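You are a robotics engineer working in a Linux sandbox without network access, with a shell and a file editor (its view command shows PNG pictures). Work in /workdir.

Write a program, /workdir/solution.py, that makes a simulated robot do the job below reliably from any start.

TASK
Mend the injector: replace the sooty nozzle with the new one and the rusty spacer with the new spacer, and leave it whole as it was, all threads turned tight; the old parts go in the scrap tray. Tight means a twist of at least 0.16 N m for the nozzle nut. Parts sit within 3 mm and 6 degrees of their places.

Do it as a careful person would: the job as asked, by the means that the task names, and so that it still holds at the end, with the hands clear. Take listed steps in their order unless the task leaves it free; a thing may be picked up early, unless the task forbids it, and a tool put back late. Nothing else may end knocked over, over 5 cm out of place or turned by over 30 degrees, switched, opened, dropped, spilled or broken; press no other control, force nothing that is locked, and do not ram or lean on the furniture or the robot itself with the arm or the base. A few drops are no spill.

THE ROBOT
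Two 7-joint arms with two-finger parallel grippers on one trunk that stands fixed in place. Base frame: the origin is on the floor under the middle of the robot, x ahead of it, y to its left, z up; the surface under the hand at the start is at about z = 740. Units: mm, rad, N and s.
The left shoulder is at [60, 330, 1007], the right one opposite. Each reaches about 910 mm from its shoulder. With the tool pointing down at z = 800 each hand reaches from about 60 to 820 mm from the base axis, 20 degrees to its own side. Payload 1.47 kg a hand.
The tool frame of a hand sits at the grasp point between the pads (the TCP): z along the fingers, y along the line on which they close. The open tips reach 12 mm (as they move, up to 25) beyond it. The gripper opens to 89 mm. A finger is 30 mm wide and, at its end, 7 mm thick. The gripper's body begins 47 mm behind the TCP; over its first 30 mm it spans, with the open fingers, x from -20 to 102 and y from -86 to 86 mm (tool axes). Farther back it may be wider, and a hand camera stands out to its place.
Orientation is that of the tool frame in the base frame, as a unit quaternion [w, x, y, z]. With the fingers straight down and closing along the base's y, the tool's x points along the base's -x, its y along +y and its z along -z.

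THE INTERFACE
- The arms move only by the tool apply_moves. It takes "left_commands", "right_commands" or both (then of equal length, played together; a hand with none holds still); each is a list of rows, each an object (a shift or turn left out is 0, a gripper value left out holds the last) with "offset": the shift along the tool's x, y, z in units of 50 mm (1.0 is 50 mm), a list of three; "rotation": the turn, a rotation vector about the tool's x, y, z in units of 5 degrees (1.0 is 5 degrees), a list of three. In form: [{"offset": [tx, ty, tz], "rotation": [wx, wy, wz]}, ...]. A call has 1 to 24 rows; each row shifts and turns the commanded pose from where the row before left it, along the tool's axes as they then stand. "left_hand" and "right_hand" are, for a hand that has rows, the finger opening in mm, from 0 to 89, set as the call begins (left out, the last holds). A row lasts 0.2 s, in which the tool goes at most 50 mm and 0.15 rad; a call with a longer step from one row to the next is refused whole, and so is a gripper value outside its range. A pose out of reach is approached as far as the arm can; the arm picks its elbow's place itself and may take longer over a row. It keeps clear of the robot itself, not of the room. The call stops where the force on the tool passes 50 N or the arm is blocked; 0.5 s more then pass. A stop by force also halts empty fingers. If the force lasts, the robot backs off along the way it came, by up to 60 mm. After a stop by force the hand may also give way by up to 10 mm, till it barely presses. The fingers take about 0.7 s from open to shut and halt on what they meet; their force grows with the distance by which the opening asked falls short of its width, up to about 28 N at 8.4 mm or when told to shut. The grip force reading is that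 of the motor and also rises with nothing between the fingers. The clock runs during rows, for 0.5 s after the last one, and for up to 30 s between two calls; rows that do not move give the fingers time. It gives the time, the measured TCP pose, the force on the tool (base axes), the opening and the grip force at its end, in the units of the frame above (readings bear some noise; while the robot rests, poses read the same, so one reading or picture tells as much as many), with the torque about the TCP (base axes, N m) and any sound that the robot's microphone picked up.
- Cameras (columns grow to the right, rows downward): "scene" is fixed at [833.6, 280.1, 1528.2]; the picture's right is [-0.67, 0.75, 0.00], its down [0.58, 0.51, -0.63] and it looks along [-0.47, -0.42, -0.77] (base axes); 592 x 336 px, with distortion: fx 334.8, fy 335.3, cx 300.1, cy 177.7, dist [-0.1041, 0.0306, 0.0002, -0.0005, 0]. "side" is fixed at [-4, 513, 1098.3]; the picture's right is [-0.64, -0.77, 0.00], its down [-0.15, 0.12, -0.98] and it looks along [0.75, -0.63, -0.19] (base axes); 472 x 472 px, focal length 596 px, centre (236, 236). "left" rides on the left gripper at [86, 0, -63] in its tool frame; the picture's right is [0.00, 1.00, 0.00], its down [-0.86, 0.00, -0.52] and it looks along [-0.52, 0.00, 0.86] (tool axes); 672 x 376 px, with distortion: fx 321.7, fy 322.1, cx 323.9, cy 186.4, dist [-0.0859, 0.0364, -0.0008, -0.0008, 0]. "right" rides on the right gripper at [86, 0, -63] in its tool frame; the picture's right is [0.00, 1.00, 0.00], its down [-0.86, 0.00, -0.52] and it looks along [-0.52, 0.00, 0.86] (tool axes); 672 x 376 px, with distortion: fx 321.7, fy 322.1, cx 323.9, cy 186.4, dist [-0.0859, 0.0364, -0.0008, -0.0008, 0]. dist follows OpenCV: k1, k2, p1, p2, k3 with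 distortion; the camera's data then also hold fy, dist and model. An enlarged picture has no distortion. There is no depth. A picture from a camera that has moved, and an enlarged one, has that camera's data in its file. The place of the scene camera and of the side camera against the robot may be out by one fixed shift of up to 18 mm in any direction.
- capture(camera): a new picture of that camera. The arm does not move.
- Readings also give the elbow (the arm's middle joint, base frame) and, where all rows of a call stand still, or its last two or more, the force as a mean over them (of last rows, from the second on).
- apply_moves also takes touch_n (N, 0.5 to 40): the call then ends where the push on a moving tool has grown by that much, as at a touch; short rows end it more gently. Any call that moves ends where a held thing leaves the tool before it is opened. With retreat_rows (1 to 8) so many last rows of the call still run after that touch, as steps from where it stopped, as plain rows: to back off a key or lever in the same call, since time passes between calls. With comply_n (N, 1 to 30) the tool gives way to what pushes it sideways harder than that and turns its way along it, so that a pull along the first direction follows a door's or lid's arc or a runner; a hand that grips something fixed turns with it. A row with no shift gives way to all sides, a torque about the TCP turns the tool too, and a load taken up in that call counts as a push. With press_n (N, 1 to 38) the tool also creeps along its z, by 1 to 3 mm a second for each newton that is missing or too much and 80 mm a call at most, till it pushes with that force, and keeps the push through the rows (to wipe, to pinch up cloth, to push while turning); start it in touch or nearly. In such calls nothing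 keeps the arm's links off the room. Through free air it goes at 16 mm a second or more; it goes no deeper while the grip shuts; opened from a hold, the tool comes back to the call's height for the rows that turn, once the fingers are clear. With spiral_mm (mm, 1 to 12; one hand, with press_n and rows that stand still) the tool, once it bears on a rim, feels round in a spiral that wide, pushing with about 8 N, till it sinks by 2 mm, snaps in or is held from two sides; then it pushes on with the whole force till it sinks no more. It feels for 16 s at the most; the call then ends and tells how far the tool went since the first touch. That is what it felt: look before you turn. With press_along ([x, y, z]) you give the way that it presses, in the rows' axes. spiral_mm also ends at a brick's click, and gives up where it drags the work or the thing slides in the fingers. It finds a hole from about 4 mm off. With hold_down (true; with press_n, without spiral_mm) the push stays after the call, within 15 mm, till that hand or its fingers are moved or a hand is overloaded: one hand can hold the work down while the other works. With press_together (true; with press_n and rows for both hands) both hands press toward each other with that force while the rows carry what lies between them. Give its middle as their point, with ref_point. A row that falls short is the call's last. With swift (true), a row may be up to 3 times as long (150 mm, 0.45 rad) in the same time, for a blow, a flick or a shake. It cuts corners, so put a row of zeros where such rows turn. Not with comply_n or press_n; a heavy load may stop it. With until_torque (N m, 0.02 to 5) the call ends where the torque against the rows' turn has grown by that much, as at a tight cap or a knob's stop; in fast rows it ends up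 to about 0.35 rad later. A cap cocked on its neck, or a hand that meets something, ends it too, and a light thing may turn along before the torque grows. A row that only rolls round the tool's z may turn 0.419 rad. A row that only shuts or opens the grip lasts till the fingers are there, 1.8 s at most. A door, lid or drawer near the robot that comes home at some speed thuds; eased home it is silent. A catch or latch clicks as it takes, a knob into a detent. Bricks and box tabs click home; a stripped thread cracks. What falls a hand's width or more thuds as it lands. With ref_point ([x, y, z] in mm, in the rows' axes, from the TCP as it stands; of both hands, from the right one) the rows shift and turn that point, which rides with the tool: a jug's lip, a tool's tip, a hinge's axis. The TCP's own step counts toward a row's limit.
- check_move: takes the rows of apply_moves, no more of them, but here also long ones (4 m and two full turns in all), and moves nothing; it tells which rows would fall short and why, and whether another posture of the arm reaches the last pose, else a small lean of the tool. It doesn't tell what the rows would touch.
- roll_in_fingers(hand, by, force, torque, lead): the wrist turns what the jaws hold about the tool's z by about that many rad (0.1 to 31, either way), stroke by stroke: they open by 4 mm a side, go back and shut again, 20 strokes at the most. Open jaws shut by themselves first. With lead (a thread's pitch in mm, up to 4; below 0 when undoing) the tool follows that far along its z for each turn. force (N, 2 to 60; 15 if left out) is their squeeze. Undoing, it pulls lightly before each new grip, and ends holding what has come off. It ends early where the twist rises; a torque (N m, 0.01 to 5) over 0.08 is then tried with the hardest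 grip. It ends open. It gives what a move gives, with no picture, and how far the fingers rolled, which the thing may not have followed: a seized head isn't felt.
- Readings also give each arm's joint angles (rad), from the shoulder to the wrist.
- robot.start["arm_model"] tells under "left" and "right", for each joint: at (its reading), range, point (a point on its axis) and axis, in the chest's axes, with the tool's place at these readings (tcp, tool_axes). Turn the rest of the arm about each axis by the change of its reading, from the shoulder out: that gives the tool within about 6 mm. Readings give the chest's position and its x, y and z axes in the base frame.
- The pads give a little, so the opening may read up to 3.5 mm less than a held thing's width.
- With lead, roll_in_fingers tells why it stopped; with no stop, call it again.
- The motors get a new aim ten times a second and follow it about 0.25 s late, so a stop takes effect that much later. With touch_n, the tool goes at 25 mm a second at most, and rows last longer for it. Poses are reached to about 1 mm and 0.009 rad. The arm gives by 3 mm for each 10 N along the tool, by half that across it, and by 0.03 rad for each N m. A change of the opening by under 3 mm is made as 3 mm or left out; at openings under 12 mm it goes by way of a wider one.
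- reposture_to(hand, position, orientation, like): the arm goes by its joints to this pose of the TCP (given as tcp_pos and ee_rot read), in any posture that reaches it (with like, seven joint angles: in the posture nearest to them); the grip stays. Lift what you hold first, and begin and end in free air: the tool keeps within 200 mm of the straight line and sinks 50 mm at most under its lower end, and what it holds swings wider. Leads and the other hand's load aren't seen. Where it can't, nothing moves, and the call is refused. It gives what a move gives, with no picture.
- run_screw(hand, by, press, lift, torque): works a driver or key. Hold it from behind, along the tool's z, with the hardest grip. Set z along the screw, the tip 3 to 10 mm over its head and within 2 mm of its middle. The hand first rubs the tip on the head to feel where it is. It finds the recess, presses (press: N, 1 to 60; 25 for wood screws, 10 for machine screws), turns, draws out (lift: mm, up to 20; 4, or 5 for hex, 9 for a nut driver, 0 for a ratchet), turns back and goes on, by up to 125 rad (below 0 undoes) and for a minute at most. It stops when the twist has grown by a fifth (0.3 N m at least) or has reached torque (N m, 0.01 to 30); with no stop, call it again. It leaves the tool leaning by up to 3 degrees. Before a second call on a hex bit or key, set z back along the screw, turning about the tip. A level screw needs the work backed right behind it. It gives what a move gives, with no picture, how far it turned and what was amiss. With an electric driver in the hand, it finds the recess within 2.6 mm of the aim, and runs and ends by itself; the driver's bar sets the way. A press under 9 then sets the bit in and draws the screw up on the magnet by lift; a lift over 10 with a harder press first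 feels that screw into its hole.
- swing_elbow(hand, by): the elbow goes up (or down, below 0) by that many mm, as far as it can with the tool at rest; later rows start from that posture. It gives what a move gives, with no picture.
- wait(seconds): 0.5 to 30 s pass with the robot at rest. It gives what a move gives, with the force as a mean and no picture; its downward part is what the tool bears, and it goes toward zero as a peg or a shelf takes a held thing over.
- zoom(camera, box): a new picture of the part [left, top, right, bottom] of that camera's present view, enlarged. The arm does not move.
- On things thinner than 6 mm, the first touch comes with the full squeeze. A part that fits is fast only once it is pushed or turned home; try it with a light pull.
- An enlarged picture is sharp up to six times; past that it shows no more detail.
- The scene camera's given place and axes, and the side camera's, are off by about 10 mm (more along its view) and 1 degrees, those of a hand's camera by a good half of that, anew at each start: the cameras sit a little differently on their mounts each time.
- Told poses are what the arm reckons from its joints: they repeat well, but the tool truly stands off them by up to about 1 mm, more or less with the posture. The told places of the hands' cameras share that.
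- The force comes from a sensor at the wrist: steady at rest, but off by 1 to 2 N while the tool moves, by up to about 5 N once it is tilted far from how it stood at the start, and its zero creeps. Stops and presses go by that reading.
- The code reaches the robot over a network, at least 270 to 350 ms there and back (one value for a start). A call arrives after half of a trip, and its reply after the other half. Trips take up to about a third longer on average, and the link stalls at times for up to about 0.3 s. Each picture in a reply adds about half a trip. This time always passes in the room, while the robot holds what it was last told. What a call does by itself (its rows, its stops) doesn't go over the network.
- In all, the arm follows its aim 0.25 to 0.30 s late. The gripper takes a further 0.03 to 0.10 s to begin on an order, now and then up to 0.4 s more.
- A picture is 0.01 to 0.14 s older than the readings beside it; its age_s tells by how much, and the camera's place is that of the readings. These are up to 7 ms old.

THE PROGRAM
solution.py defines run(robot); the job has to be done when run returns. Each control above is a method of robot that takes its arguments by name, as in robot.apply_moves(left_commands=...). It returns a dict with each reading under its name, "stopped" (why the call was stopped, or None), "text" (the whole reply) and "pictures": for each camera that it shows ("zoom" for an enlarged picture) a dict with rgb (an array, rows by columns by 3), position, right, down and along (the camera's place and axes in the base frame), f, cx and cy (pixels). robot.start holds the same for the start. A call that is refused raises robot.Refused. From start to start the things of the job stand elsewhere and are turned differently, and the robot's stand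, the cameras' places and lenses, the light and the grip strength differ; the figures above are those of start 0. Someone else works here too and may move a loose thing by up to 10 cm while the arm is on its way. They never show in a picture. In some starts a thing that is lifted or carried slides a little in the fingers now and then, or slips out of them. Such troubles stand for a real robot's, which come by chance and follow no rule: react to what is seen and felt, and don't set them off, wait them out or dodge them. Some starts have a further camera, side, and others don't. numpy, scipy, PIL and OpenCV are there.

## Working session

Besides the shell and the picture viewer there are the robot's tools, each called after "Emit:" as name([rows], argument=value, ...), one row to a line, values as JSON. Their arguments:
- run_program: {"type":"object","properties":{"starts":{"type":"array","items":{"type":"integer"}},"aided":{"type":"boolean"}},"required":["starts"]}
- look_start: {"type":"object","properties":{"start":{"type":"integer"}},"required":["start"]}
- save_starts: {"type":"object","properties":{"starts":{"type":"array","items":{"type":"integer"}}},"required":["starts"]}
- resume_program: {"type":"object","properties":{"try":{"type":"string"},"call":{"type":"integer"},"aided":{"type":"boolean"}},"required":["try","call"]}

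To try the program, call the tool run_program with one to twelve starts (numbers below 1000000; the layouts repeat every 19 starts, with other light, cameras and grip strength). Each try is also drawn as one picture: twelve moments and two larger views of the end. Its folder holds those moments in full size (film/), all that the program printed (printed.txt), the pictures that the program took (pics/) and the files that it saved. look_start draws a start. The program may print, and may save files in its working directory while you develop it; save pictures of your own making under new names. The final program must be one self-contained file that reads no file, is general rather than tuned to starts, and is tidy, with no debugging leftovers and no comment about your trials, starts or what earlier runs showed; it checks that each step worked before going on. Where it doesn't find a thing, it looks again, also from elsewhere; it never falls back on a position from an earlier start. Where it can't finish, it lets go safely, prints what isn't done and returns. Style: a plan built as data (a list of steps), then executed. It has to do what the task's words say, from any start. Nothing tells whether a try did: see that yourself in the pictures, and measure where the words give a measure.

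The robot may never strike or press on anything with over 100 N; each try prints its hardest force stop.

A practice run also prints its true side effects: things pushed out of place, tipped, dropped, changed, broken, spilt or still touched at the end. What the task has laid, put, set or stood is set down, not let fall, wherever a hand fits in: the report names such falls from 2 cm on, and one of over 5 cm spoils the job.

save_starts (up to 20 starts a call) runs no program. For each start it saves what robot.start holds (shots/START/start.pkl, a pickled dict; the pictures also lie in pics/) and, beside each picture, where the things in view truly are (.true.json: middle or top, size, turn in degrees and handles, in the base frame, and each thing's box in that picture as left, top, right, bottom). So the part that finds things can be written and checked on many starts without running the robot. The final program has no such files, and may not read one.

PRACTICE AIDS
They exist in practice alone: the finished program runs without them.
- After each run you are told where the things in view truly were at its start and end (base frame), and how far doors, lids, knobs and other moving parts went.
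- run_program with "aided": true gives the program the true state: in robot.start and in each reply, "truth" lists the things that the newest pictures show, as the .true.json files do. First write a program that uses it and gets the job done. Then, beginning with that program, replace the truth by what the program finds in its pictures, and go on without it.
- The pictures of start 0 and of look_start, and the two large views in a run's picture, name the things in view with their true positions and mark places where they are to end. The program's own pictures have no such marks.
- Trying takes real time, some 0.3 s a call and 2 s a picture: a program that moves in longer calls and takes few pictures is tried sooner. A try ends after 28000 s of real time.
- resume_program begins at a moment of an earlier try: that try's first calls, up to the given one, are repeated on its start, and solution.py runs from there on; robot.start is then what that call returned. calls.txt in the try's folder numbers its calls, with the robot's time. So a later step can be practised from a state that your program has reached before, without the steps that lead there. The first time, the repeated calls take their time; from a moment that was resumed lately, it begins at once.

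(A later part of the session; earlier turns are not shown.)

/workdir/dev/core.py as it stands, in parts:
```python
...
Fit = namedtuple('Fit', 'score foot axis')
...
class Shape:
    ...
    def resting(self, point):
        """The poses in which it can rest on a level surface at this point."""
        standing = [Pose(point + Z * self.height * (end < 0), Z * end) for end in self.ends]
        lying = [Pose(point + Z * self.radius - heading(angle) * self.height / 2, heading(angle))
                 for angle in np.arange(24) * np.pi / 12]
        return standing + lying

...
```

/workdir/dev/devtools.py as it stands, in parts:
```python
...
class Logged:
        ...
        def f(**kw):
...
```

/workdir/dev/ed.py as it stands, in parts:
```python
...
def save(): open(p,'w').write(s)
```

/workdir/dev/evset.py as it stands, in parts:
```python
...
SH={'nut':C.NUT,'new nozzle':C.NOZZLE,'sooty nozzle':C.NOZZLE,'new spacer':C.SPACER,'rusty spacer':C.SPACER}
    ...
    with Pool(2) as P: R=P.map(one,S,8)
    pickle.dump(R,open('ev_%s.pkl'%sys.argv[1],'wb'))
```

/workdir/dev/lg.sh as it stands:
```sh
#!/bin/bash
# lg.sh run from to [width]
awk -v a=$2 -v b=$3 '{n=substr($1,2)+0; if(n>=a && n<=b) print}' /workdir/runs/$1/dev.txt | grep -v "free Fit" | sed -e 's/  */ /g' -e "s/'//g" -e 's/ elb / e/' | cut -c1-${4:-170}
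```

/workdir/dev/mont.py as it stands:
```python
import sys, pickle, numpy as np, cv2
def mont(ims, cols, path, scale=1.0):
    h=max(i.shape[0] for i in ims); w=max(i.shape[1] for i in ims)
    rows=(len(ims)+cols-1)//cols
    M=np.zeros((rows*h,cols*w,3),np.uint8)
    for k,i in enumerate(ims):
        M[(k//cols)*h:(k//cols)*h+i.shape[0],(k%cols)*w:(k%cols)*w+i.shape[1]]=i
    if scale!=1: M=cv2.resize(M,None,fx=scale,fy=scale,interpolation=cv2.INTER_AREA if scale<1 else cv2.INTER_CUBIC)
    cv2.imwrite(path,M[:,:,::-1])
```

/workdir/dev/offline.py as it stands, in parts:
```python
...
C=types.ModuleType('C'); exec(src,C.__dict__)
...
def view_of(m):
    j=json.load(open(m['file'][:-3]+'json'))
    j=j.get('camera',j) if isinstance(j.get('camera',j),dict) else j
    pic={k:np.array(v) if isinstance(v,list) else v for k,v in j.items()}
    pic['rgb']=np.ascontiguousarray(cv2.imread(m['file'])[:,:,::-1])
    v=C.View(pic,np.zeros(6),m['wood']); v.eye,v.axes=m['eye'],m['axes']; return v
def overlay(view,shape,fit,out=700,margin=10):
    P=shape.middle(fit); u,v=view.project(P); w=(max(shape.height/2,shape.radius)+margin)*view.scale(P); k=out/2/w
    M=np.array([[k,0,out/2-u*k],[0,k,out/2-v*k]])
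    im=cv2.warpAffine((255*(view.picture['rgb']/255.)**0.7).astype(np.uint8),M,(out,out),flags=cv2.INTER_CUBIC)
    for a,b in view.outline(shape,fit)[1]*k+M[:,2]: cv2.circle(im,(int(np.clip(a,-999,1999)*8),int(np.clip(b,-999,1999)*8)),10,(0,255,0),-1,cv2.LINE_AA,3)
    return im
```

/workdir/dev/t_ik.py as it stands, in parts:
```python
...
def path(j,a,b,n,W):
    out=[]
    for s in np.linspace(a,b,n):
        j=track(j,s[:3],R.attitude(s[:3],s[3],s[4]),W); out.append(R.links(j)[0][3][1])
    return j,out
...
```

View /workdir/view/a.png

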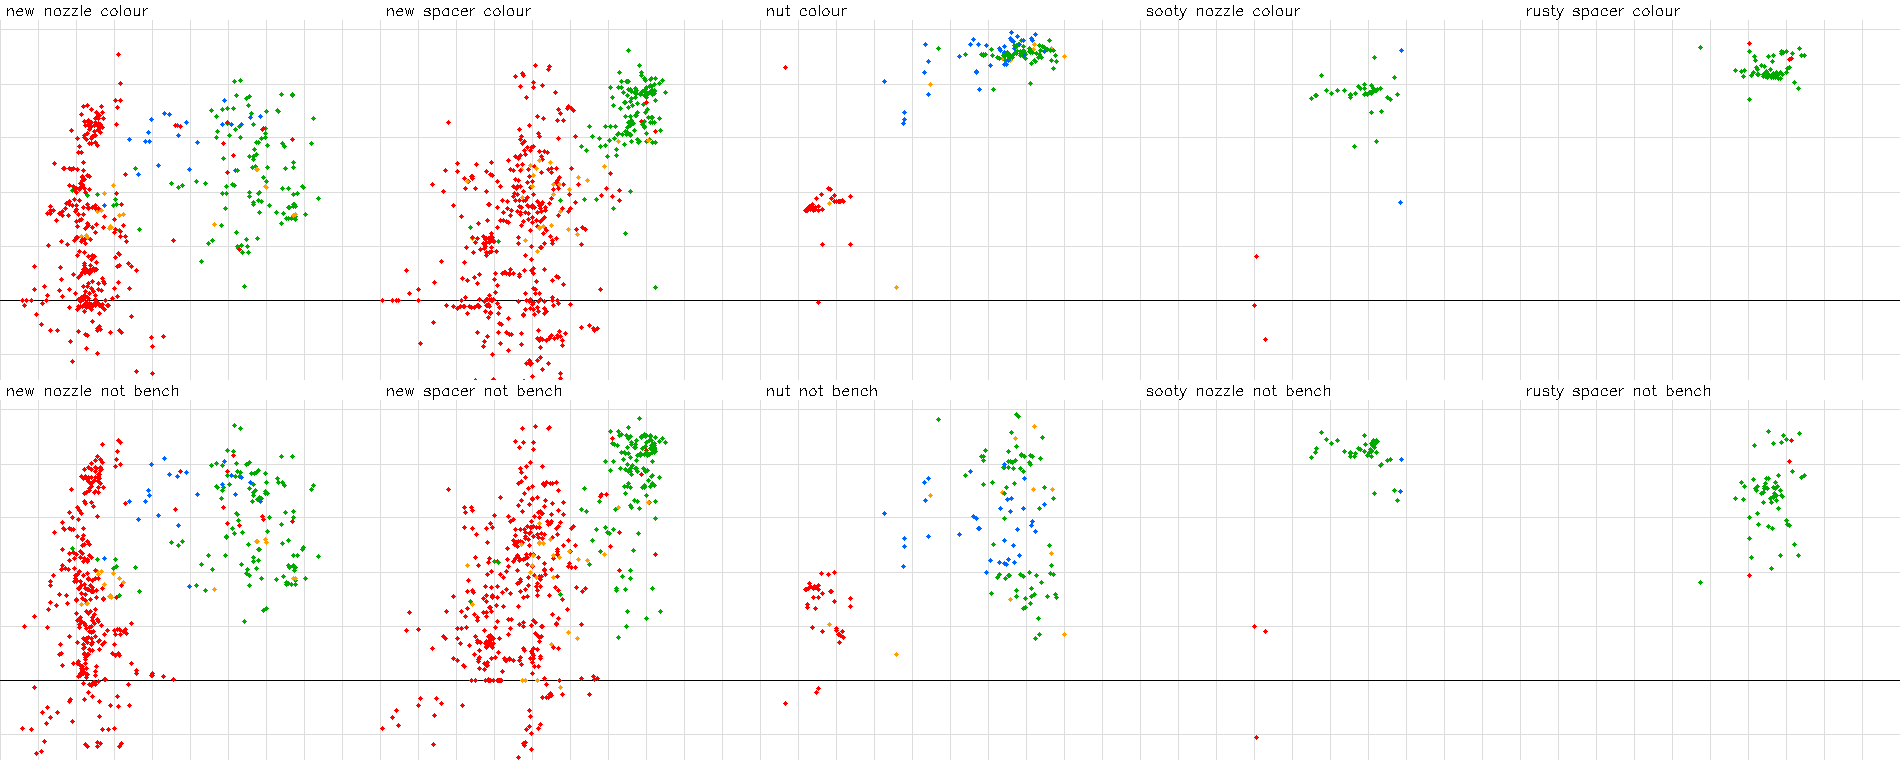

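```bash
cd /workdir; export OMP_NUM_THREADS=1 OPENBLAS_NUM_THREADS=1; cd dev; time python evset.py a; python plot.py a; cd ..; cat > /tmp/e.py <<'EOF'
import sys; sys.path.insert(0,'dev'); from ed import *
rep('''                 for angle in np.arange(24) * np.pi / 12]
        return standing''','''                 for angle in np.arange(60) * np.pi / 30]
        return standing''')
save()
EOF
python /tmp/e.py; cd dev; time python evset.py b; python plot.py b
```

```text
new nozzle standing 137 right 126 score pct [0.31 0.53 0.63 0.68] err [1.7 3.3] t 0.27
new nozzle lying 26 right 23 score pct [0.27 0.29 0.41 0.44] err [2.  3.9] t 0.41
new spacer standing 170 right 133 score pct [0.3  0.56 0.65 0.67] err [1.4 2.6] t 0.30
nut standing 81 right 70 score pct [0.44 0.59 0.65 0.68] err [1.4 2.4] t 0.37
nut lying 39 right 34 score pct [0.27 0.29 0.47 0.63] err [2.7 3.5] t 0.43
sooty nozzle standing 41 right 41 score pct [0.45 0.46 0.55 0.6 ] err [1.2 2. ] t 0.33
sooty nozzle lying 2 right 2 score pct [0.69 0.69 0.69 0.69] err [0.9 1. ] t 0.33
rusty spacer standing 60 right 59 score pct [0.48 0.59 0.65 0.67] err [1.1 2.1] t 0.29
Still running in the background as job /tmp/bash_jobs.1000/fba5e7e6ff60 (pid 6206).
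real	4m27.346s
user	6m49.166s
sys	0m4.050s
```

```bash
sleep 30; cat /tmp/bash_jobs.1000/fba5e7e6ff60/stdout; cat /tmp/bash_jobs.1000/fba5e7e6ff60/rc; grep -n "np.arange(60)" /workdir/dev/core.py
```

```text
new nozzle standing 137 right 126 score pct [0.31 0.53 0.63 0.68] err [1.7 3.3] t 0.27
new nozzle lying 26 right 23 score pct [0.27 0.29 0.41 0.44] err [2.  3.9] t 0.41
new spacer standing 170 right 133 score pct [0.3  0.56 0.65 0.67] err [1.4 2.6] t 0.30
nut standing 81 right 70 score pct [0.44 0.59 0.65 0.68] err [1.4 2.4] t 0.37
nut lying 39 right 34 score pct [0.27 0.29 0.47 0.63] err [2.7 3.5] t 0.43
sooty nozzle standing 41 right 41 score pct [0.45 0.46 0.55 0.6 ] err [1.2 2. ] t 0.33
sooty nozzle lying 2 right 2 score pct [0.69 0.69 0.69 0.69] err [0.9 1. ] t 0.33
rusty spacer standing 60 right 59 score pct [0.48 0.59 0.65 0.67] err [1.1 2.1] t 0.29
new nozzle standing 137 right 126 score pct [0.31 0.53 0.63 0.68] err [1.7 3.3] t 0.45
new nozzle lying 26 right 23 score pct [0.33 0.43 0.5  0.62] err [1.3 2.2] t 0.44
new spacer standing 170 right 133 score pct [0.3  0.56 0.65 0.67] err [1.4 2.6] t 0.43
nut standing 81 right 70 score pct [0.44 0.59 0.65 0.68] err [1.4 2.4] t 0.64
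nut lying 39 right 35 score pct [0.35 0.37 0.57 0.64] err [2.1 3.3] t 0.56
sooty nozzle standing 41 right 41 score pct [0.45 0.46 0.55 0.6 ] err [1.2 2. ] t 0.60
sooty nozzle lying 2 right 2 score pct [0.69 0.69 0.69 0.69] err [0.9 1. ] t 0.45
rusty spacer standing 60 right 59 score pct [0.48 0.59 0.65 0.67] err [1.1 2.1] t 0.47
0
121:                 for angle in np.arange(60) * np.pi / 30]
```

```bash
cd /workdir/dev; cat > bad.py <<'EOF'
from evset import *
from mont import mont
R=pickle.load(open('ev_%s.pkl'%sys.argv[1],'rb')); ims=[]
for e,r in zip(S,R):
    for k,x in r.items():
        if eval(sys.argv[2]):
            v=view_of(e); im=overlay(v,SH[k],C.Fit(*x['fit']),370,22)
            cv2.putText(im,'%s %d %s'%(e['run'][:3]+e['run'][9:],e['n'],k),(3,16),0,0.5,(255,255,0),1); cv2.putText(im,'%.2f e%.1f c%.2f'%(x['fit'][0],x['err'],x['f'][2]-x['f'][3]),(3,36),0,0.5,(0,255,255),2); ims.append(im)
print(len(ims)); mont(ims[:20],5,'/workdir/view/a.png',1)
EOF
python bad.py b "x['there'] and x['lying'] and (x['err']>4.5 or x['fit'][0]<0.5)"
```

```text
19
```

View /workdir/view/a.png

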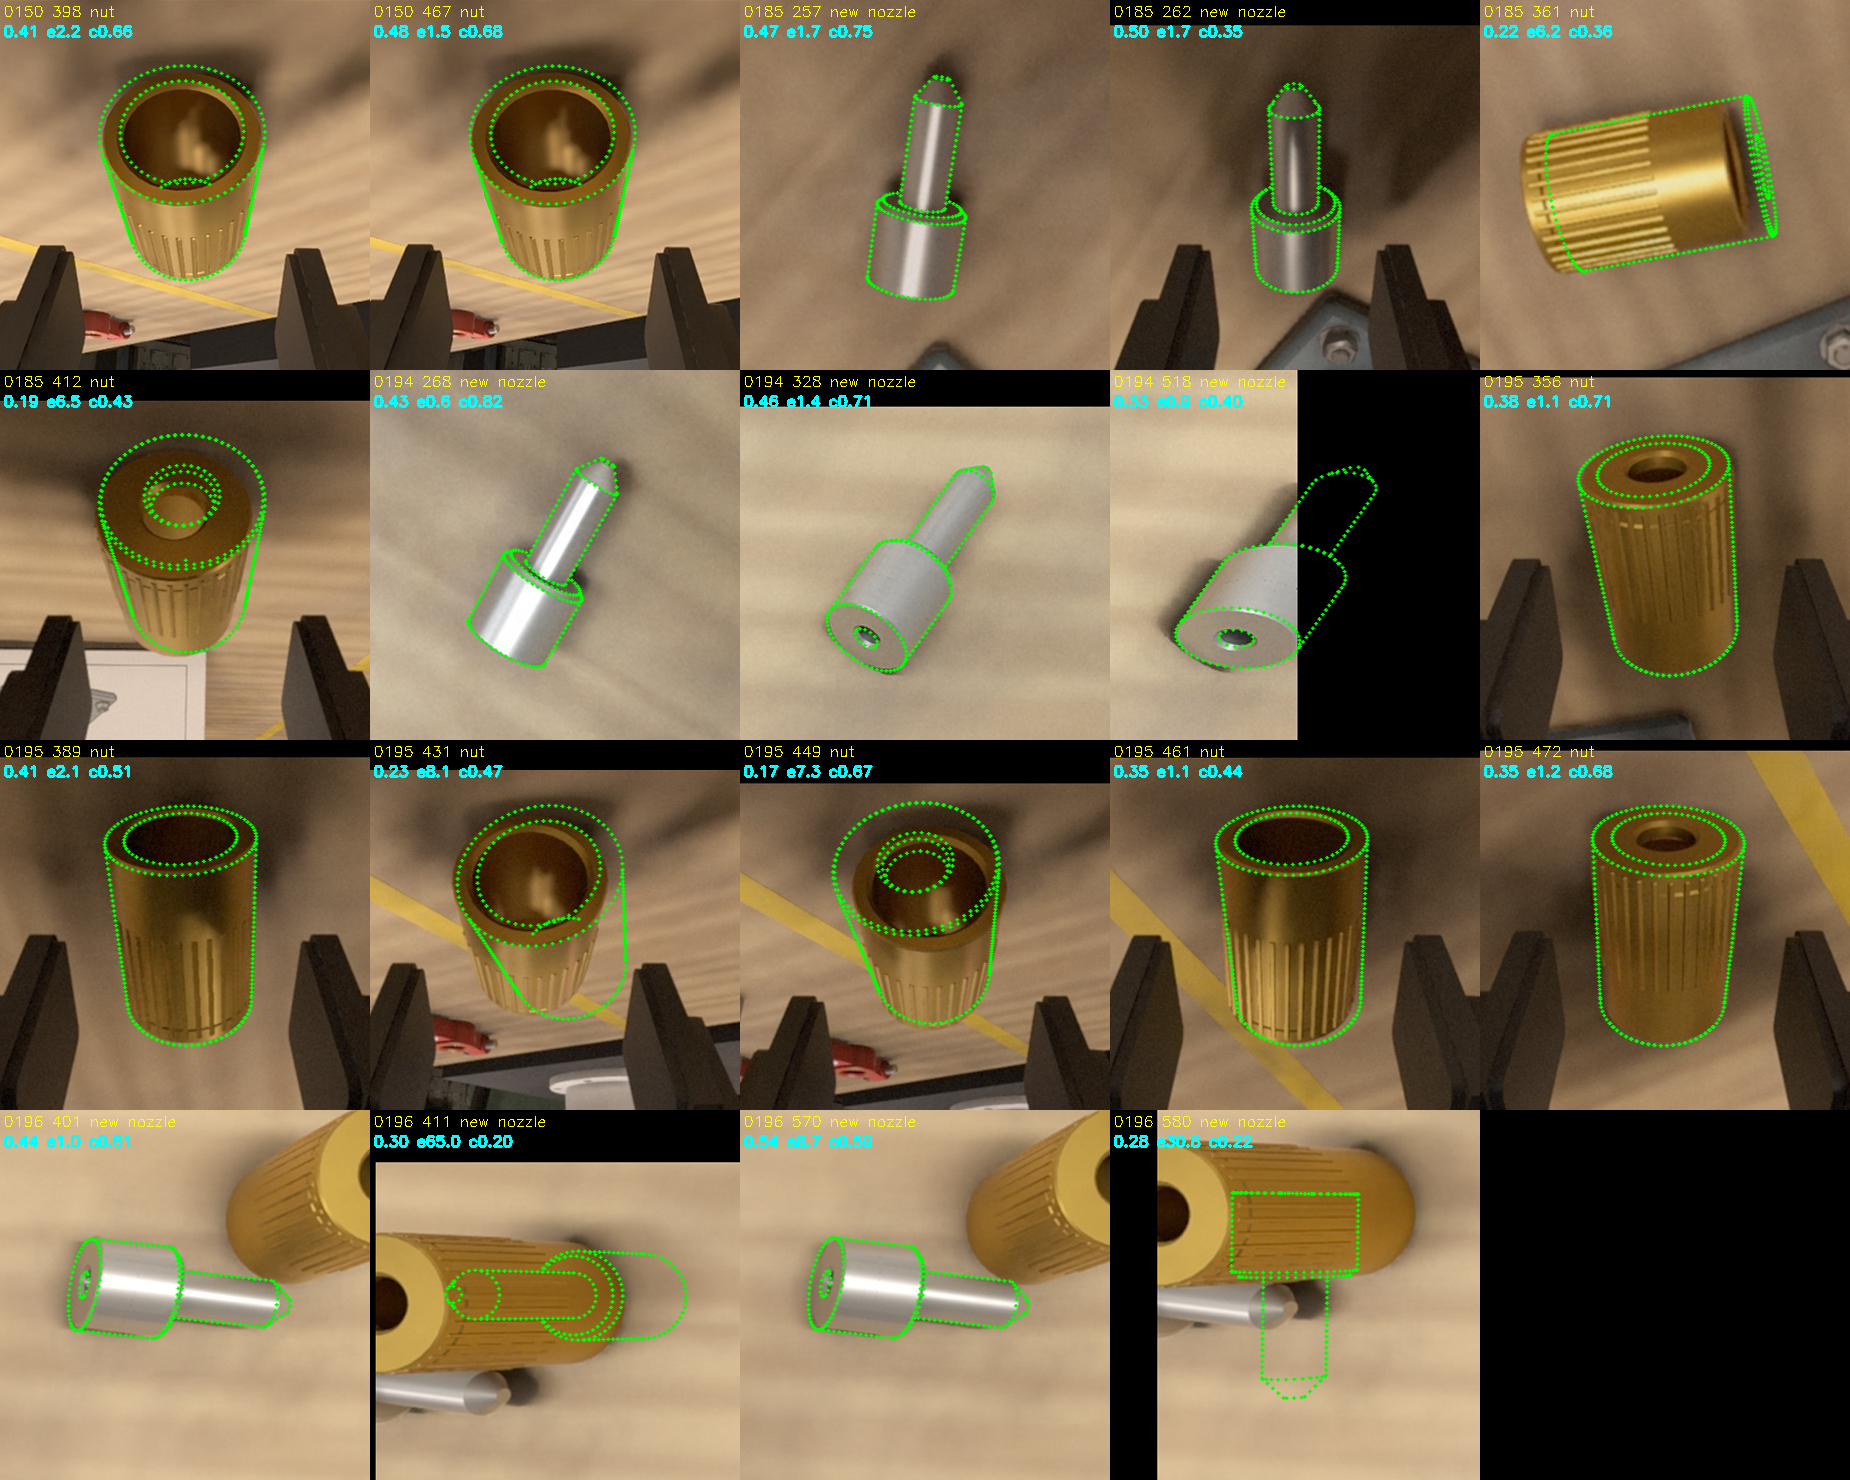

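```bash
cd /workdir; grep -n "STEP the sooty" runs/019_start1/dev.txt | head -2; dev/lg.sh 019_start1 146 262 230 | grep -v "colour\|repos\|r apply {} " | head -80; cat runs/019_start1/printed.txt | tail -5
```

```text
146:[124 351s] STEP the sooty nozzle scrapped
894:[675 1504s] STEP the sooty nozzle still in the tray
[149 396s] tray [ 605.26 -249.35 744.1 ] (120.67608642578125, 149.2737579345703) 89.89674377441406
[150 398s] r apply {right_hand: 60} [624.3, -246.5, 1001.8] F [-0.2, 0.3, -0.1] o 60.5 e-308.9 [heard: thud]
[154 404s] stacked 0.2135903702316074 caught Fit(score=np.float64(0.3384641401207111), foot=array([574.17, -29.52, 835.54]), axis=array([0.32, 0.12, 0.94]))
[154 404s] fit on injector: sooty nozzle 0.21 [574.46 -30.22 863.06] [-0.03 -0.05 1. ] TRUE [624.0, -245.0, 771.0] 0
[159 413s] stacked 0.22432402635315785 caught Fit(score=np.float64(0.3003621012172397), foot=array([570.01, -32.7 , 836.54]), axis=array([ 0.34, -0.16, 0.92]))
[159 413s] fit on injector: sooty nozzle 0.22 [574.28 -28.24 862.14] [-0.02 0.04 1. ] TRUE [624.0, -245.0, 771.0] 0
[164 424s] stacked 0.20943895231495216 caught Fit(score=np.float64(0.3671345879482209), foot=array([576.86, -29. , 834.52]), axis=array([-0.3 , 0.19, 0.93]))
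[164 424s] fit on injector: sooty nozzle 0.21 [576.03 -30.92 862.16] [ 0.04 -0.07 1. ] TRUE [624.0, -245.0, 771.0] 0
[168 430s] fit sooty nozzle 0.33 [575.95 -2.58 752.51] [ 0. -0.99 -0.11] TRUE [624.0, -245.0, 771.0] 0
[169 432s] r apply {right_hand: 0} [575.0, -29.6, 1002.6] F [-0.3, 0.2, -0.1] o 0.0 e-246.1 []
[171 436s] tray [ 605.49 -248.29 744.1 ] (149.5179901123047, 120.01065826416016) 0.2537515163421631
[172 436s] fit sooty nozzle 0.62 [ 624.35 -243.81 771.1 ] [0. 0. 1.] TRUE [624.0, -245.0, 771.0] 0
[176 444s] r apply {right_hand: 60} [579.9, 120.9, 1042.0] F [0.0, 0.1, 0.0] o 60.0 e-209.9 []
[180 450s] fit sooty nozzle 0.62 [ 624.11 -243.99 771.1 ] [0. 0. 1.] TRUE [624.0, -245.0, 771.0] 0
[180 450s] STEP the rusty spacer scrapped
[182 452s] tray [ 605.08 -249.45 744.1 ] (120.55989837646484, 148.97348022460938) 89.94944763183594
[183 454s] r apply {right_hand: 60} [625.0, -244.3, 1002.3] F [0.0, 0.2, -0.2] o 60.0 e-310.0 []
[187 458s] fit on injector: rusty spacer 0.62 [575.22 -29.3 842.34] [0. 0. 1.] TRUE [575.0, -30.0, 841.0] 0
[191 464s] r apply {right_hand: np.float64(38.02298200725073)} [575.0, -28.8, 1001.8] F [-0.2, 0.2, -0.2] o 37.9 e-245.0 []
[192 470s] r apply {touch_n: 4} [575.3, -28.8, 886.3] F [-0.1, 0.1, 0.0] o 37.9 e-238.0 []
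[193 471s] r apply {touch_n: 4} [574.8, -29.3, 872.3] F [0.0, 0.4, -0.3] o 37.9 e-236.0 []
[194 473s] r apply {touch_n: 3} [575.0, -29.0, 864.5] F [-0.3, 0.3, 0.1] o 37.9 e-235.0 []
[195 475s] r apply {right_hand: 0} [575.4, -29.4, 864.8] F [0.3, -1.1, 0.3] o 24.0 e-235.0 []
[195 475s] carry rusty spacer [ 573.2 -249.43 772.52] 0.15611027551981804 0.0 [163, 163, 127, 91, 78, 78, 78, 78, 72, 48]
[196 477s] r apply {touch_n: 10} [575.0, -28.6, 905.2] F [-0.1, 0.2, -0.5] o 24.0 e-239.9 []
[197 484s] r apply {touch_n: 10} [574.4, -119.6, 819.8] F [-0.1, 0.5, -0.5] o 24.0 e-260.0 []
[198 487s] r apply {touch_n: 10} [573.8, -158.8, 819.7] F [-0.1, 0.3, -0.6] o 24.0 e-271.0 []
[198 487s] TEST DROP rusty spacer [ -2. -129. 51.]
[199 489s] r apply {right_hand: np.float64(32.0)} [573.4, -174.3, 819.1] F [-0.1, 0.4, -0.1] o 31.9 e-275.0 []
[200 491s] r wait {seconds: 2} [573.6, -173.9, 819.1] F [-0.1, 0.5, -0.1] o 31.9 e-275.0 []
[204 498s] tray [ 605.06 -249.49 744.1 ] (149.14627075195312, 120.80555725097656) 0.04800025373697281
[205 500s] r apply {right_hand: 60} [625.1, -245.9, 1002.1] F [-0.3, 0.3, -0.2] o 60.0 e-309.0 []
[207 503s] fit rusty spacer 0.75 [ 565.16 -154.23 746.05] [0. 0. 1.] TRUE [565.0, -155.0, 746.0] 0
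[207 503s] grip rusty spacer [ 565.16 -154.23 767.6 ] [1.8 0. 0. 0. ] room 17
[209 507s] r apply {right_hand: np.float64(38.0159283961461)} [564.7, -153.5, 1002.2] F [-0.2, 0.2, -0.2] o 37.9 e-293.0 []
[210 512s] r apply {touch_n: 5} [565.4, -153.6, 883.9] F [-0.4, 0.2, 0.0] o 37.9 e-283.0 []
[211 516s] r apply {touch_n: 5} [564.9, -154.1, 810.5] F [0.0, 0.2, 0.0] o 37.9 e-271.8 []
[212 516s] fit rusty spacer 0.73 [ 565.08 -154.56 746.05] [0. 0. 1.] TRUE [565.0, -155.0, 746.0] 0
[214 520s] r apply {touch_n: 4} [565.1, -154.3, 776.7] F [0.0, 0.2, -0.2] o 37.9 e-267.0 []
[215 522s] r apply {touch_n: 3} [565.3, -154.4, 769.1] F [0.1, 0.2, -0.2] o 37.9 e-265.1 []
[216 524s] r apply {right_hand: 0} [565.2, -154.4, 769.4] F [-0.3, 0.2, -0.1] o 24.0 e-264.9 []
[216 524s] carry rusty spacer [ 572.91 -249.52 773.4 ] 0.1542181666788669 0.0 [49, 79, 79, 79, 61, 49]
[217 525s] r apply {touch_n: 10} [564.8, -154.3, 790.4] F [-0.3, 0.0, -0.3] o 0.0 e-268.9 [stopped in row 5 (right hand): the held thing left the tool; the commanded pose is now the measured one]
[218 528s] r wait {seconds: 2} [564.8, -154.3, 790.4] F [-0.1, 0.2, -0.3] o 0.0 e-268.9 []
[222 536s] tray [ 605.03 -249.2 744.1 ] (120.75509643554688, 149.1551055908203) 89.95934295654297
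[223 538s] r apply {right_hand: 60} [624.9, -246.2, 1002.1] F [0.0, 0.2, -0.2] o 60.0 e-312.1 []
[225 542s] fit rusty spacer 0.74 [ 565.83 -153.91 746.05] [0. 0. 1.] TRUE [566.0, -154.0, 746.0] 0
[225 542s] grip rusty spacer [ 565.83 -153.91 767.6 ] [2. 0. 0. 0.] room 17
[227 545s] r apply {right_hand: np.float64(38.0336159872211)} [565.7, -153.5, 1002.1] F [0.0, 0.2, -0.3] o 37.9 e-291.0 []
[228 551s] r apply {touch_n: 5} [566.0, -153.3, 883.9] F [-0.2, 0.2, -0.2] o 37.9 e-280.9 []
[229 555s] r apply {touch_n: 5} [566.1, -153.4, 810.8] F [-0.2, 0.3, -0.1] o 37.9 e-274.1 []
[230 555s] fit rusty spacer 0.72 [ 565.64 -154.12 746.05] [0. 0. 1.] TRUE [566.0, -154.0, 746.0] 0
[232 559s] r apply {touch_n: 4} [565.5, -153.4, 777.2] F [-0.1, 0.2, -0.2] o 37.9 e-269.0 []
[233 561s] r apply {touch_n: 3} [565.3, -153.5, 769.2] F [0.0, 0.3, -0.3] o 37.9 e-267.0 []
[234 562s] r apply {right_hand: 0} [565.2, -153.5, 769.5] F [-0.2, 0.3, 0.1] o 23.3 e-266.9 []
[234 562s] carry rusty spacer [ 572.45 -249.18 773.5 ] 0.15641992399657179 0.0 [49, 79, 79, 79, 79, 49, 49]
[235 564s] r apply {touch_n: 10} [566.1, -154.2, 791.1] F [0.0, 0.1, -0.8] o 23.3 e-271.1 []
[236 570s] r apply {touch_n: 10} [570.0, -212.6, 820.9] F [-0.1, 0.3, -0.7] o 23.3 e-306.8 []
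[237 574s] r apply {touch_n: 10} [572.4, -248.9, 791.1] F [-0.2, 0.1, -0.7] o 23.3 e-325.9 []
[238 575s] r apply {touch_n: 4} [572.2, -248.5, 785.4] F [-0.2, 0.1, -0.6] o 23.3 e-325.9 []
[239 578s] r apply {touch_n: 3} [573.3, -248.6, 777.1] F [-0.2, 0.2, 0.0] o 23.3 e-326.1 ["stopped in row 8 (right hand): the force on the tool changed by as much as was asked; the commanded pose now lies on the rows line, as far 
[239 578s] set down rusty spacer expected [ 572.45 -249.18 773.5 ] got [ 573.3 -248.6 777.1] True
[240 579s] r apply {right_hand: 38.3} [572.7, -249.2, 777.0] F [-0.2, 0.4, -0.4] o 38.4 e-325.9 []
[244 585s] tray [ 605.27 -249.37 744.1 ] (148.94552612304688, 120.73371124267578) 0.06346700340509415
[245 587s] r apply {right_hand: 60} [624.8, -245.9, 1002.0] F [-0.4, 0.4, -0.2] o 59.5 e-309.1 []
[247 589s] fit rusty spacer 0.68 [ 574.31 -247.61 750.05] [0. 0. 1.] TRUE [574.0, -248.0, 750.0] 0
[247 589s] STEP the new spacer fitted
[248 591s] r apply {right_hand: 60} [574.3, -248.6, 1002.1] F [-0.1, 0.1, -0.2] o 59.5 e-315.0 []
[251 596s] fit new spacer 0.70 [464.67 -80.79 746.05] [0. 0. 1.] TRUE [464.0, -81.0, 746.0] 0
[251 596s] fit new nozzle 0.26 [461.84 -79.53 767.1 ] [0. 0. 1.] TRUE [523.0, 173.0, 767.0] 0
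[251 596s] grip new spacer [464.67 -80.79 767.6 ] [-0.4 0. 0. 0. ] room 22
[253 602s] r apply {right_hand: np.float64(38.021156380551275)} [465.0, -80.7, 1002.4] F [-0.1, 0.0, -0.2] o 38.4 e-302.8 []
[254 607s] r apply {touch_n: 5} [465.2, -80.8, 884.3] F [-0.1, 0.2, -0.3] o 38.4 e-292.1 []
[255 611s] r apply {touch_n: 5} [465.4, -81.0, 811.1] F [-0.1, 0.4, -0.3] o 38.4 e-280.1 []
[256 611s] fit new spacer 0.67 [464.67 -80.71 746.05] [0. 0. 1.] TRUE [464.0, -81.0, 746.0] 0
[256 611s] fit new nozzle 0.17 [468.68 -76.83 767.1 ] [0. 0. 1.] TRUE [523.0, 173.0, 767.0] 0
[258 615s] r apply {touch_n: 4} [465.1, -80.6, 777.7] F [0.4, 0.5, -0.2] o 38.4 e-273.0 []
[259 617s] r apply {touch_n: 3} [465.3, -80.7, 769.5] F [0.1, 0.2, -0.1] o 38.4 e-271.8 []
[260 619s] r apply {right_hand: 0} [465.3, -80.7, 769.5] F [0.2, 0.2, 0.0] o 24.0 e-271.8 []
[260 619s] carry new spacer [575.31 -29.45 740.1 ] 0 0 [49, 62, 98, 134, 164]
TEST DROP new nozzle at [-18.  72.  66.]
fit: the new nozzle slipped out of the fingers (test)
fit: the new nozzle was not found
fit: the new nozzle is no longer as it was seen
The injector is mended and the old parts are in the scrap tray.
```

```bash
cd /workdir; dev/lg.sh 019_start1 136 149 260 | grep -v "colour\|repos" | head -30; dev/lg.sh 019_start1 328 694 150 | grep "fit new nozzle\|grip\|spot\|set down" | awk '{ if ($0 ~ /fit new/) { if ($6>0.3) print } else print }' | head -50; grep -h "left the tool\|slipped" runs/0*/dev.txt | wc -l
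```

```text
[136 371s] r apply {} [575.6, -29.3, 969.9] F [-0.2, 0.0, -0.1] o 60.0 e-245.0 []
[137 372s] r apply {} [575.4, -29.7, 1001.4] F [0.0, 0.0, -0.3] o 60.0 e-246.1 []
[139 375s] r apply {right_hand: np.float64(38.02820641879147)} [575.4, -29.7, 1001.6] F [-0.1, 0.0, -0.1] o 37.9 e-246.1 []
[140 380s] r apply {touch_n: 4} [575.0, -29.4, 881.7] F [0.2, 0.0, 0.0] o 37.9 e-238.0 []
[141 382s] r apply {touch_n: 3} [575.2, -29.4, 873.9] F [-0.1, 0.1, 0.0] o 37.9 e-236.8 []
[142 384s] r apply {right_hand: 0} [575.5, -29.7, 874.2] F [0.2, -0.3, -0.1] o 24.0 e-236.8 []
[142 384s] carry sooty nozzle [ 636.95 -249.33 771.09] 0.13539450642511985 0.0 [161, 161, 129, 93, 76, 76, 76, 76, 64, 46]
[143 386s] r apply {touch_n: 10} [574.9, -29.6, 901.5] F [0.2, -0.1, -1.0] o 12.0 e-241.0 [stopped in row 6 (right hand): the held thing left the tool; the commanded pose is now the measured one]
[144 389s] r wait {seconds: 2} [575.0, -29.5, 901.3] F [0.1, 0.0, -1.1] o 12.0 e-241.0 []
[145 390s] r apply {} [574.6, -29.3, 920.9] F [0.0, 0.1, -1.1] o 12.0 e-243.0 []
[146 392s] r apply {} [574.3, -29.9, 1001.9] F [0.2, 0.4, -1.3] o 12.0 e-246.9 []
[149 396s] tray [ 605.26 -249.35 744.1 ] (120.67608642578125, 149.2737579345703) 89.89674377441406
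[345 792s] fit new nozzle 0.77 [753.32 73.58 752.1 ] [ 0.2 -0.98 0. ] TRUE [523.0, 173.0, 767.0] 0
[358 813s] fit new nozzle 0.33 [757.11 73.87 752. ] [ 0.27 -0.96 0. ] TRUE [523.0, 173.0, 767.0] 0
[367 826s] fit new nozzle 0.76 [753.38 73.49 752.1 ] [ 0.2 -0.98 0. ] TRUE [523.0, 173.0, 767.0] 0
[372 831s] fit new nozzle 0.60 [754.01 75.07 752.1 ] [ 0.2 -0.98 0. ] TRUE [523.0, 173.0, 767.0] 0
[374 831s] fit new nozzle 0.61 [ 625.11 -242.04 771.1 ] [0. 0. 1.] TRUE [523.0, 173.0, 767.0] 0
[382 842s] fit new nozzle 0.47 [753.37 73.71 752.1 ] [ 0.24 -0.97 0. ] TRUE [523.0, 173.0, 767.0] 0
[389 848s] fit new nozzle 0.69 [753.33 74.4 752.1 ] [ 0.2 -0.98 0. ] TRUE [523.0, 173.0, 767.0] 0
[390 848s] fit new nozzle 0.65 [ 624.39 -242.6 771.1 ] [0. 0. 1.] TRUE [523.0, 173.0, 767.0] 0
[392 848s] fit new nozzle 0.65 [ 624.36 -242.59 771.1 ] [0. 0. 1.] TRUE [523.0, 173.0, 767.0] 0
[419 898s] fit new nozzle 0.43 [565.09 -59.24 758.37] [ 1. -0.01 0.06] TRUE [523.0, 173.0, 767.0] 0
[437 935s] fit new nozzle 0.40 [565.38 -57.92 752.1 ] [1. 0. 0.] TRUE [523.0, 173.0, 767.0] 0
[441 940s] fit new nozzle 0.75 [753.33 73.67 752.1 ] [ 0.2 -0.98 0. ] TRUE [523.0, 173.0, 767.0] 0
[446 946s] fit new nozzle 0.58 [753.83 75.18 752.1 ] [ 0.2 -0.98 0. ] TRUE [523.0, 173.0, 767.0] 0
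[448 946s] fit new nozzle 0.60 [ 624.88 -241.88 771.1 ] [0. 0. 1.] TRUE [523.0, 173.0, 767.0] 0
[457 958s] fit new nozzle 0.71 [753.93 74.24 752.1 ] [ 0.2 -0.98 0. ] TRUE [523.0, 173.0, 767.0] 0
[464 964s] fit new nozzle 0.69 [753.38 74.62 752.1 ] [ 0.2 -0.98 0. ] TRUE [523.0, 173.0, 767.0] 0
[490 1009s] fit new nozzle 0.37 [563.17 -46.77 755.45] [ 0.98 0.03 -0.19] TRUE [523.0, 173.0, 767.0] 0
[492 1012s] fit new nozzle 0.37 [562.08 -57.09 752.1 ] [ 1. -0.01 0. ] TRUE [523.0, 173.0, 767.0] 0
[496 1022s] fit new nozzle 0.34 [561.83 -32.69 752.1 ] [1. 0.01 0. ] TRUE [523.0, 173.0, 767.0] 0
[515 1062s] fit new nozzle 0.43 [565.18 -59.66 759.44] [ 1. -0. 0.01] TRUE [523.0, 173.0, 767.0] 0
[515 1062s] grip new nozzle [565.15 -64.23 777.33] [ 2.08 -0.25 0. 1. ] room -4
[543 1121s] fit new nozzle 0.38 [565.56 -57.81 752.1 ] [1. 0. 0.] TRUE [523.0, 173.0, 767.0] 0
[547 1127s] fit new nozzle 0.76 [753.17 73.76 752.1 ] [ 0.2 -0.98 0. ] TRUE [523.0, 173.0, 767.0] 0
[548 1127s] fit new nozzle 0.62 [ 624.38 -243.54 771.1 ] [0. 0. 1.] TRUE [523.0, 173.0, 767.0] 0
[561 1148s] fit new nozzle 0.49 [755.33 73.23 752. ] [ 0.24 -0.97 0. ] TRUE [523.0, 173.0, 767.0] 0
[561 1148s] grip new nozzle [748.98 98.75 770.85] [0.99 0.5 0. 0. ] room 18
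[566 1163s] fit new nozzle 0.46 [755.27 73.35 752. ] [ 0.24 -0.97 0. ] TRUE [523.0, 173.0, 767.0] 0
[570 1170s] spot [631.31 194.55 740.1 ] 1.5999999999999996 0.5
[575 1188s] set down new nozzle expected [638.64 221.83 770.23] got [639.4 222. 770. ] True
[582 1200s] fit new nozzle 0.59 [631.12 195.12 752. ] [-0.25 -0.97 0. ] TRUE [523.0, 173.0, 767.0] 0
[582 1200s] grip new nozzle [632.41 200.18 770.84] [ 1.61 -0.52 0. 0. ] room 11
[588 1217s] fit new nozzle 0.60 [631.78 196.89 750.72] [-0.25 -0.97 0.01] TRUE [523.0, 173.0, 767.0] 0
[593 1224s] spot [583.31 146.55 740.1 ] 1.5999999999999996 0.96
[599 1244s] set down new nozzle expected [589.81 164.55 765.78] got [591.1 166.7 767. ] True
[606 1257s] fit new nozzle 0.62 [586.11 152.47 767. ] [0. 0. 1.] TRUE [523.0, 173.0, 767.0] 0
[606 1257s] grip new nozzle [586.11 152.47 767.5 ] [0. 0. 0. 0.] room 20
[611 1268s] fit new nozzle 0.63 [586.7 152.66 767. ] [0. 0. 1.] TRUE [523.0, 173.0, 767.0] 0
[635 1316s] grip nut [655.8 99.18 782. ] [0. 0. 0. 0.] room 30
12
```

```bash
cd /workdir; grep -H "left the tool" runs/0*/dev.txt | sed -e 's/  */ /g' | cut -c1-150; dev/lg.sh 019_start5 410 491 150 | grep -v "colour\|r apply {} \|wait" | head -60
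```

```text
runs/014_start0/dev.txt:[266 619s] r apply {} [364.5, -114.8, 1002.7] F [0.5, 0.1, -0.2] o 0.0 elb -308.0 ['heard: thud', 'stopped in row 10 (right ha
runs/014_start1/dev.txt:[176 488s] r apply {} [574.8, -29.4, 974.6] F [0.1, 0.3, 0.1] o 0.0 elb -247.2 ['heard: thud', 'stopped in row 6 (right hand):
runs/014_start1/dev.txt:[224 571s] l apply {} [604.5, 78.8, 888.6] F [-0.3, 0.1, 0.2] o 0.0 elb 252.1 ['stopped in row 6 (left hand): the held thing l
runs/014_start2/dev.txt:[205 518s] l apply {} [533.2, 140.7, 789.4] F [-0.8, -0.4, -0.1] o 0.0 elb 272.1 ['stopped in row 5 (left hand): the held thin
runs/015_start0/dev.txt:[146 473s] l apply {'touch_n': 4} [482.6, 75.9, 897.4] F [-0.1, -0.9, -0.3] o 0.0 elb 269.1 ['heard: thud', 'stopped in row 15
runs/015_start0/dev.txt:[367 907s] r apply {} [509.6, 123.8, 806.9] F [0.5, 0.0, 0.6] o 0.0 elb -186.1 ['stopped in row 4 (right hand): the held thing
runs/015_start1/dev.txt:[199 598s] r apply {'touch_n': 10} [465.5, -79.8, 790.3] F [-0.2, 0.2, -0.4] o 0.0 elb -275.1 ['stopped in row 5 (right hand):
runs/017_start16/dev.txt:[215 551s] r apply {'touch_n': 10} [414.5, 49.1, 803.4] F [-0.2, -0.1, 0.1] o 0.0 elb -215.2 ['stopped in row 8 (right hand):
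runs/017_start16/dev.txt:[232 592s] r apply {'touch_n': 10} [421.9, -25.1, 869.4] F [0.3, -0.3, -0.3] o 0.0 elb -270.2 ['heard: thud', 'stopped in row
runs/018_start3/dev.txt:[132 373s] l apply {'touch_n': 10} [378.7, 52.7, 862.1] F [0.2, -0.7, 0.1] o 0.0 elb 296.0 ['stopped in row 11 (left hand): th
runs/019_start1/dev.txt:[143 386s] r apply {'touch_n': 10} [574.9, -29.6, 901.5] F [0.2, -0.1, -1.0] o 12.0 elb -241.0 ['stopped in row 6 (right hand)
runs/019_start1/dev.txt:[217 525s] r apply {'touch_n': 10} [564.8, -154.3, 790.4] F [-0.3, 0.0, -0.3] o 0.0 elb -268.9 ['stopped in row 5 (right hand)
[410 967s] r apply {touch_n: 5} [427.2, 111.6, 802.8] F [-0.8, 1.1, -0.4] o 64.7 e-180.0 []
[411 967s] fit nut 0.66 [425.19 111.28 756.32] [-0.14 -0.99 0.01] TRUE [426.0, 110.0, 758.0] 90
[413 971s] r apply {touch_n: 4} [425.3, 111.0, 779.8] F [-1.0, 1.2, -0.3] o 64.7 e-173.0 []
[414 972s] r apply {touch_n: 3} [425.3, 111.1, 772.2] F [-0.9, 1.1, -0.4] o 64.7 e-170.9 []
[415 974s] r apply {right_hand: 0} [425.3, 111.1, 772.4] F [-0.8, 1.4, -0.5] o 51.2 e-171.1 []
[415 974s] spot [406.99 195.5 740.5 ] 0.0 0.0
[415 974s] carry nut [407.18 195.51 774.18] 0.0 0.0 [53, 53, 53, 53]
[416 976s] r apply {touch_n: 10} [425.4, 110.8, 794.2] F [-1.1, 1.1, -2.5] o 51.2 e-177.9 []
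[417 982s] r apply {touch_n: 10} [407.6, 195.3, 794.0] F [-1.1, 0.9, -2.5] o 51.2 e-151.0 []
[418 983s] r apply {touch_n: 4} [407.3, 195.1, 784.0] F [-0.9, 0.9, -2.3] o 51.2 e-149.0 []
[419 986s] r apply {touch_n: 3} [407.4, 194.9, 772.2] F [-0.9, 1.0, -2.3] o 51.2 e-146.0 ["stopped in row 11 (right hand): the force on the tool chang
[419 986s] set down nut expected [407.18 195.51 774.18] got [407.4 194.9 772.2] True
[420 987s] r apply {right_hand: 66.2} [407.5, 195.1, 772.6] F [-0.9, 1.0, -0.5] o 65.5 e-146.0 []
[423 994s] r apply {right_hand: 60} [406.4, 194.3, 1002.9] F [-0.9, 0.9, -0.5] o 59.6 e-173.1 []
[424 995s] r repos {} [407.4, 195.1, 1002.7] F [-0.8, 1.1, -0.7] o 59.6 e-163.0 []
[425 995s] fit nut 0.67 [407.45 197.02 756.19] [ 0.84 -0.54 0. ] TRUE [408.0, 196.0, 757.0] 90
[425 995s] grip nut [414.54 192.42 770.07] [ 1.56 -0.52 0. 0. ] room 22
[426 999s] r repos {} [414.4, 192.4, 1002.8] F [-0.9, 1.1, -0.4] o 59.6 e-159.1 []
[427 1000s] r repos {} [414.9, 192.7, 1002.9] F [-0.8, 0.9, -0.6] o 59.6 e-159.2 []
[428 1002s] r apply {right_hand: np.float64(49.44461148217186)} [414.8, 192.7, 1002.9] F [-0.8, 0.9, -0.6] o 49.6 e-160.0 []
[429 1008s] r apply {touch_n: 5} [415.3, 191.8, 883.0] F [-0.7, 0.9, -0.6] o 49.6 e-147.1 []
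[430 1012s] r apply {touch_n: 5} [415.9, 191.5, 798.5] F [-0.8, 0.9, -0.4] o 49.6 e-129.1 []
[431 1012s] fit nut 0.57 [406.34 198.1 756.46] [-0.83 0.55 -0. ] TRUE [408.0, 196.0, 757.0] 90
[435 1021s] r apply {right_hand: 60} [415.5, 191.7, 1000.7] F [-0.8, 0.5, -0.6] o 59.6 e-161.9 []
[436 1023s] r repos {} [415.9, 191.2, 1000.8] F [-1.0, 0.9, -0.5] o 59.6 e-161.1 []
[437 1026s] r repos {} [406.9, 198.0, 1002.3] F [-1.0, 0.9, -0.7] o 59.6 e-161.1 []
[438 1026s] fit nut 0.63 [407.41 197.48 757.9 ] [-0.84 0.54 0. ] TRUE [408.0, 196.0, 757.0] 90
[438 1026s] grip nut [400.32 202.07 771.79] [-1.58 -0.52 0. 0. ] room 30
[439 1029s] r repos {} [400.5, 202.1, 1002.2] F [-1.0, 0.7, -0.5] o 59.6 e-160.3 []
[441 1034s] r apply {right_hand: 60} [400.6, 202.0, 1002.3] F [-1.1, 0.8, -0.4] o 59.6 e-160.3 []
[442 1036s] r repos {} [407.7, 197.2, 1002.7] F [-0.5, 0.7, -0.4] o 59.6 e-159.0 []
[443 1036s] fit nut 0.67 [407.56 197.06 757.9 ] [ 0.84 -0.54 0. ] TRUE [408.0, 196.0, 757.0] 90
[443 1036s] grip nut [414.65 192.47 771.79] [ 1.56 -0.52 0. 0. ] room 10
[444 1040s] r repos {} [414.8, 192.7, 1002.3] F [-1.1, 0.9, -0.5] o 59.6 e-158.0 []
[445 1042s] r repos {} [414.1, 192.7, 1002.7] F [-0.8, 0.3, -0.6] o 59.6 e-159.0 []
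[446 1043s] r apply {right_hand: np.float64(49.53410425729931)} [414.1, 192.6, 1002.4] F [-0.8, 0.5, -0.5] o 49.6 e-158.9 []
[447 1049s] r apply {touch_n: 5} [414.5, 192.6, 886.2] F [-1.0, 0.5, -0.4] o 49.6 e-146.8 []
[448 1053s] r apply {touch_n: 5} [414.6, 192.2, 804.0] F [-1.0, 0.6, -0.6] o 49.6 e-129.0 []
[449 1053s] fit nut 0.58 [406.2 197.85 756.8 ] [-0.83 0.55 -0. ] TRUE [408.0, 196.0, 757.0] 90
[453 1062s] r apply {right_hand: 60} [415.0, 192.5, 1004.8] F [-0.8, 0.6, -0.6] o 59.6 e-160.9 []
[454 1064s] r repos {} [414.4, 192.4, 1005.3] F [-1.0, 0.8, -0.5] o 59.6 e-161.0 []
[455 1067s] r repos {} [406.4, 198.1, 1002.2] F [-0.6, 0.9, -0.4] o 59.6 e-159.9 []
[456 1067s] fit nut 0.65 [407.71 197.42 757.9 ] [ 0.84 -0.55 0. ] TRUE [408.0, 196.0, 757.0] 90
[456 1067s] grip nut [414.78 192.78 771.79] [ 1.57 -0.52 0. 0. ] room -1
[456 1067s] grip nut [408.13 197.15 773.9 ] [1.57 0. 0. 0. ] room 30
[457 1071s] r repos {} [408.1, 197.4, 1002.8] F [-0.8, 0.8, -0.4] o 59.6 e-158.1 []
[458 1072s] r apply {right_hand: np.float64(48.8750051741212)} [408.2, 197.4, 1002.6] F [-0.9, 0.8, -0.4] o 48.7 e-156.9 []
[459 1078s] r apply {touch_n: 5} [408.1, 197.0, 882.2] F [-1.0, 0.8, -0.5] o 48.7 e-150.0 []
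[460 1082s] r apply {touch_n: 5} [408.2, 197.4, 802.6] F [-1.0, 0.9, -0.3] o 48.7 e-133.0 []
[461 1082s] fit nut 0.38 [407.11 196.41 757.9 ] [-0.85 0.53 0. ] TRUE [408.0, 196.0, 757.0] 90
[465 1091s] r apply {right_hand: 60} [408.3, 196.8, 1001.1] F [-0.8, 0.7, -0.5] o 59.6 e-158.0 []
[466 1094s] r repos {} [407.7, 197.5, 1002.3] F [-0.7, 0.7, -0.5] o 59.6 e-161.0 []
[467 1094s] fit nut 0.63 [407.82 197.38 757.9 ] [ 0.84 -0.55 0. ] TRUE [408.0, 196.0, 757.0] 90
[467 1094s] grip nut [414.89 192.74 771.79] [ 1.57 -0.52 0. 0. ] room -2
[467 1094s] grip nut [408.24 197.1 773.9 ] [-1.57 0. 0. 0. ] room 30
[468 1098s] r repos {} [408.4, 197.2, 1002.6] F [-0.8, 0.7, -0.4] o 59.6 e-160.1 []
[469 1099s] r apply {right_hand: np.float64(48.869999759281214)} [408.6, 197.1, 1002.5] F [-0.9, 0.8, -0.5] o 48.7 e-160.1 []
[470 1105s] r apply {touch_n: 5} [408.1, 197.7, 881.9] F [-0.9, 0.7, -0.3] o 48.7 e-153.0 []
[471 1109s] r apply {touch_n: 5} [408.4, 197.4, 802.0] F [-1.1, 1.0, -0.5] o 48.7 e-136.1 []
[472 1109s] fit nut 0.44 [408.09 197.67 757.9 ] [-0.85 0.53 0. ] TRUE [408.0, 196.0, 757.0] 90
```

```bash
cd /workdir; ls runs/019_start5/film | head -20; python - <<'EOF'
from PIL import Image
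import glob
fs=sorted(glob.glob('/workdir/runs/019_start5/film/*'))
print([ (f.split('/')[-1],Image.open(f).size) for f in fs][:3])
EOF
```

```text
00_0s.png
01_36s.png
02_60s.png
03_95s.png
04_135s.png
05_169s.png
06_396s.png
07_490s.png
08_673s.png
09_923s.png
10_1026s.png
11_1143s.png
[('00_0s.png', (640, 400)), ('01_36s.png', (640, 400)), ('02_60s.png', (640, 400))]
```

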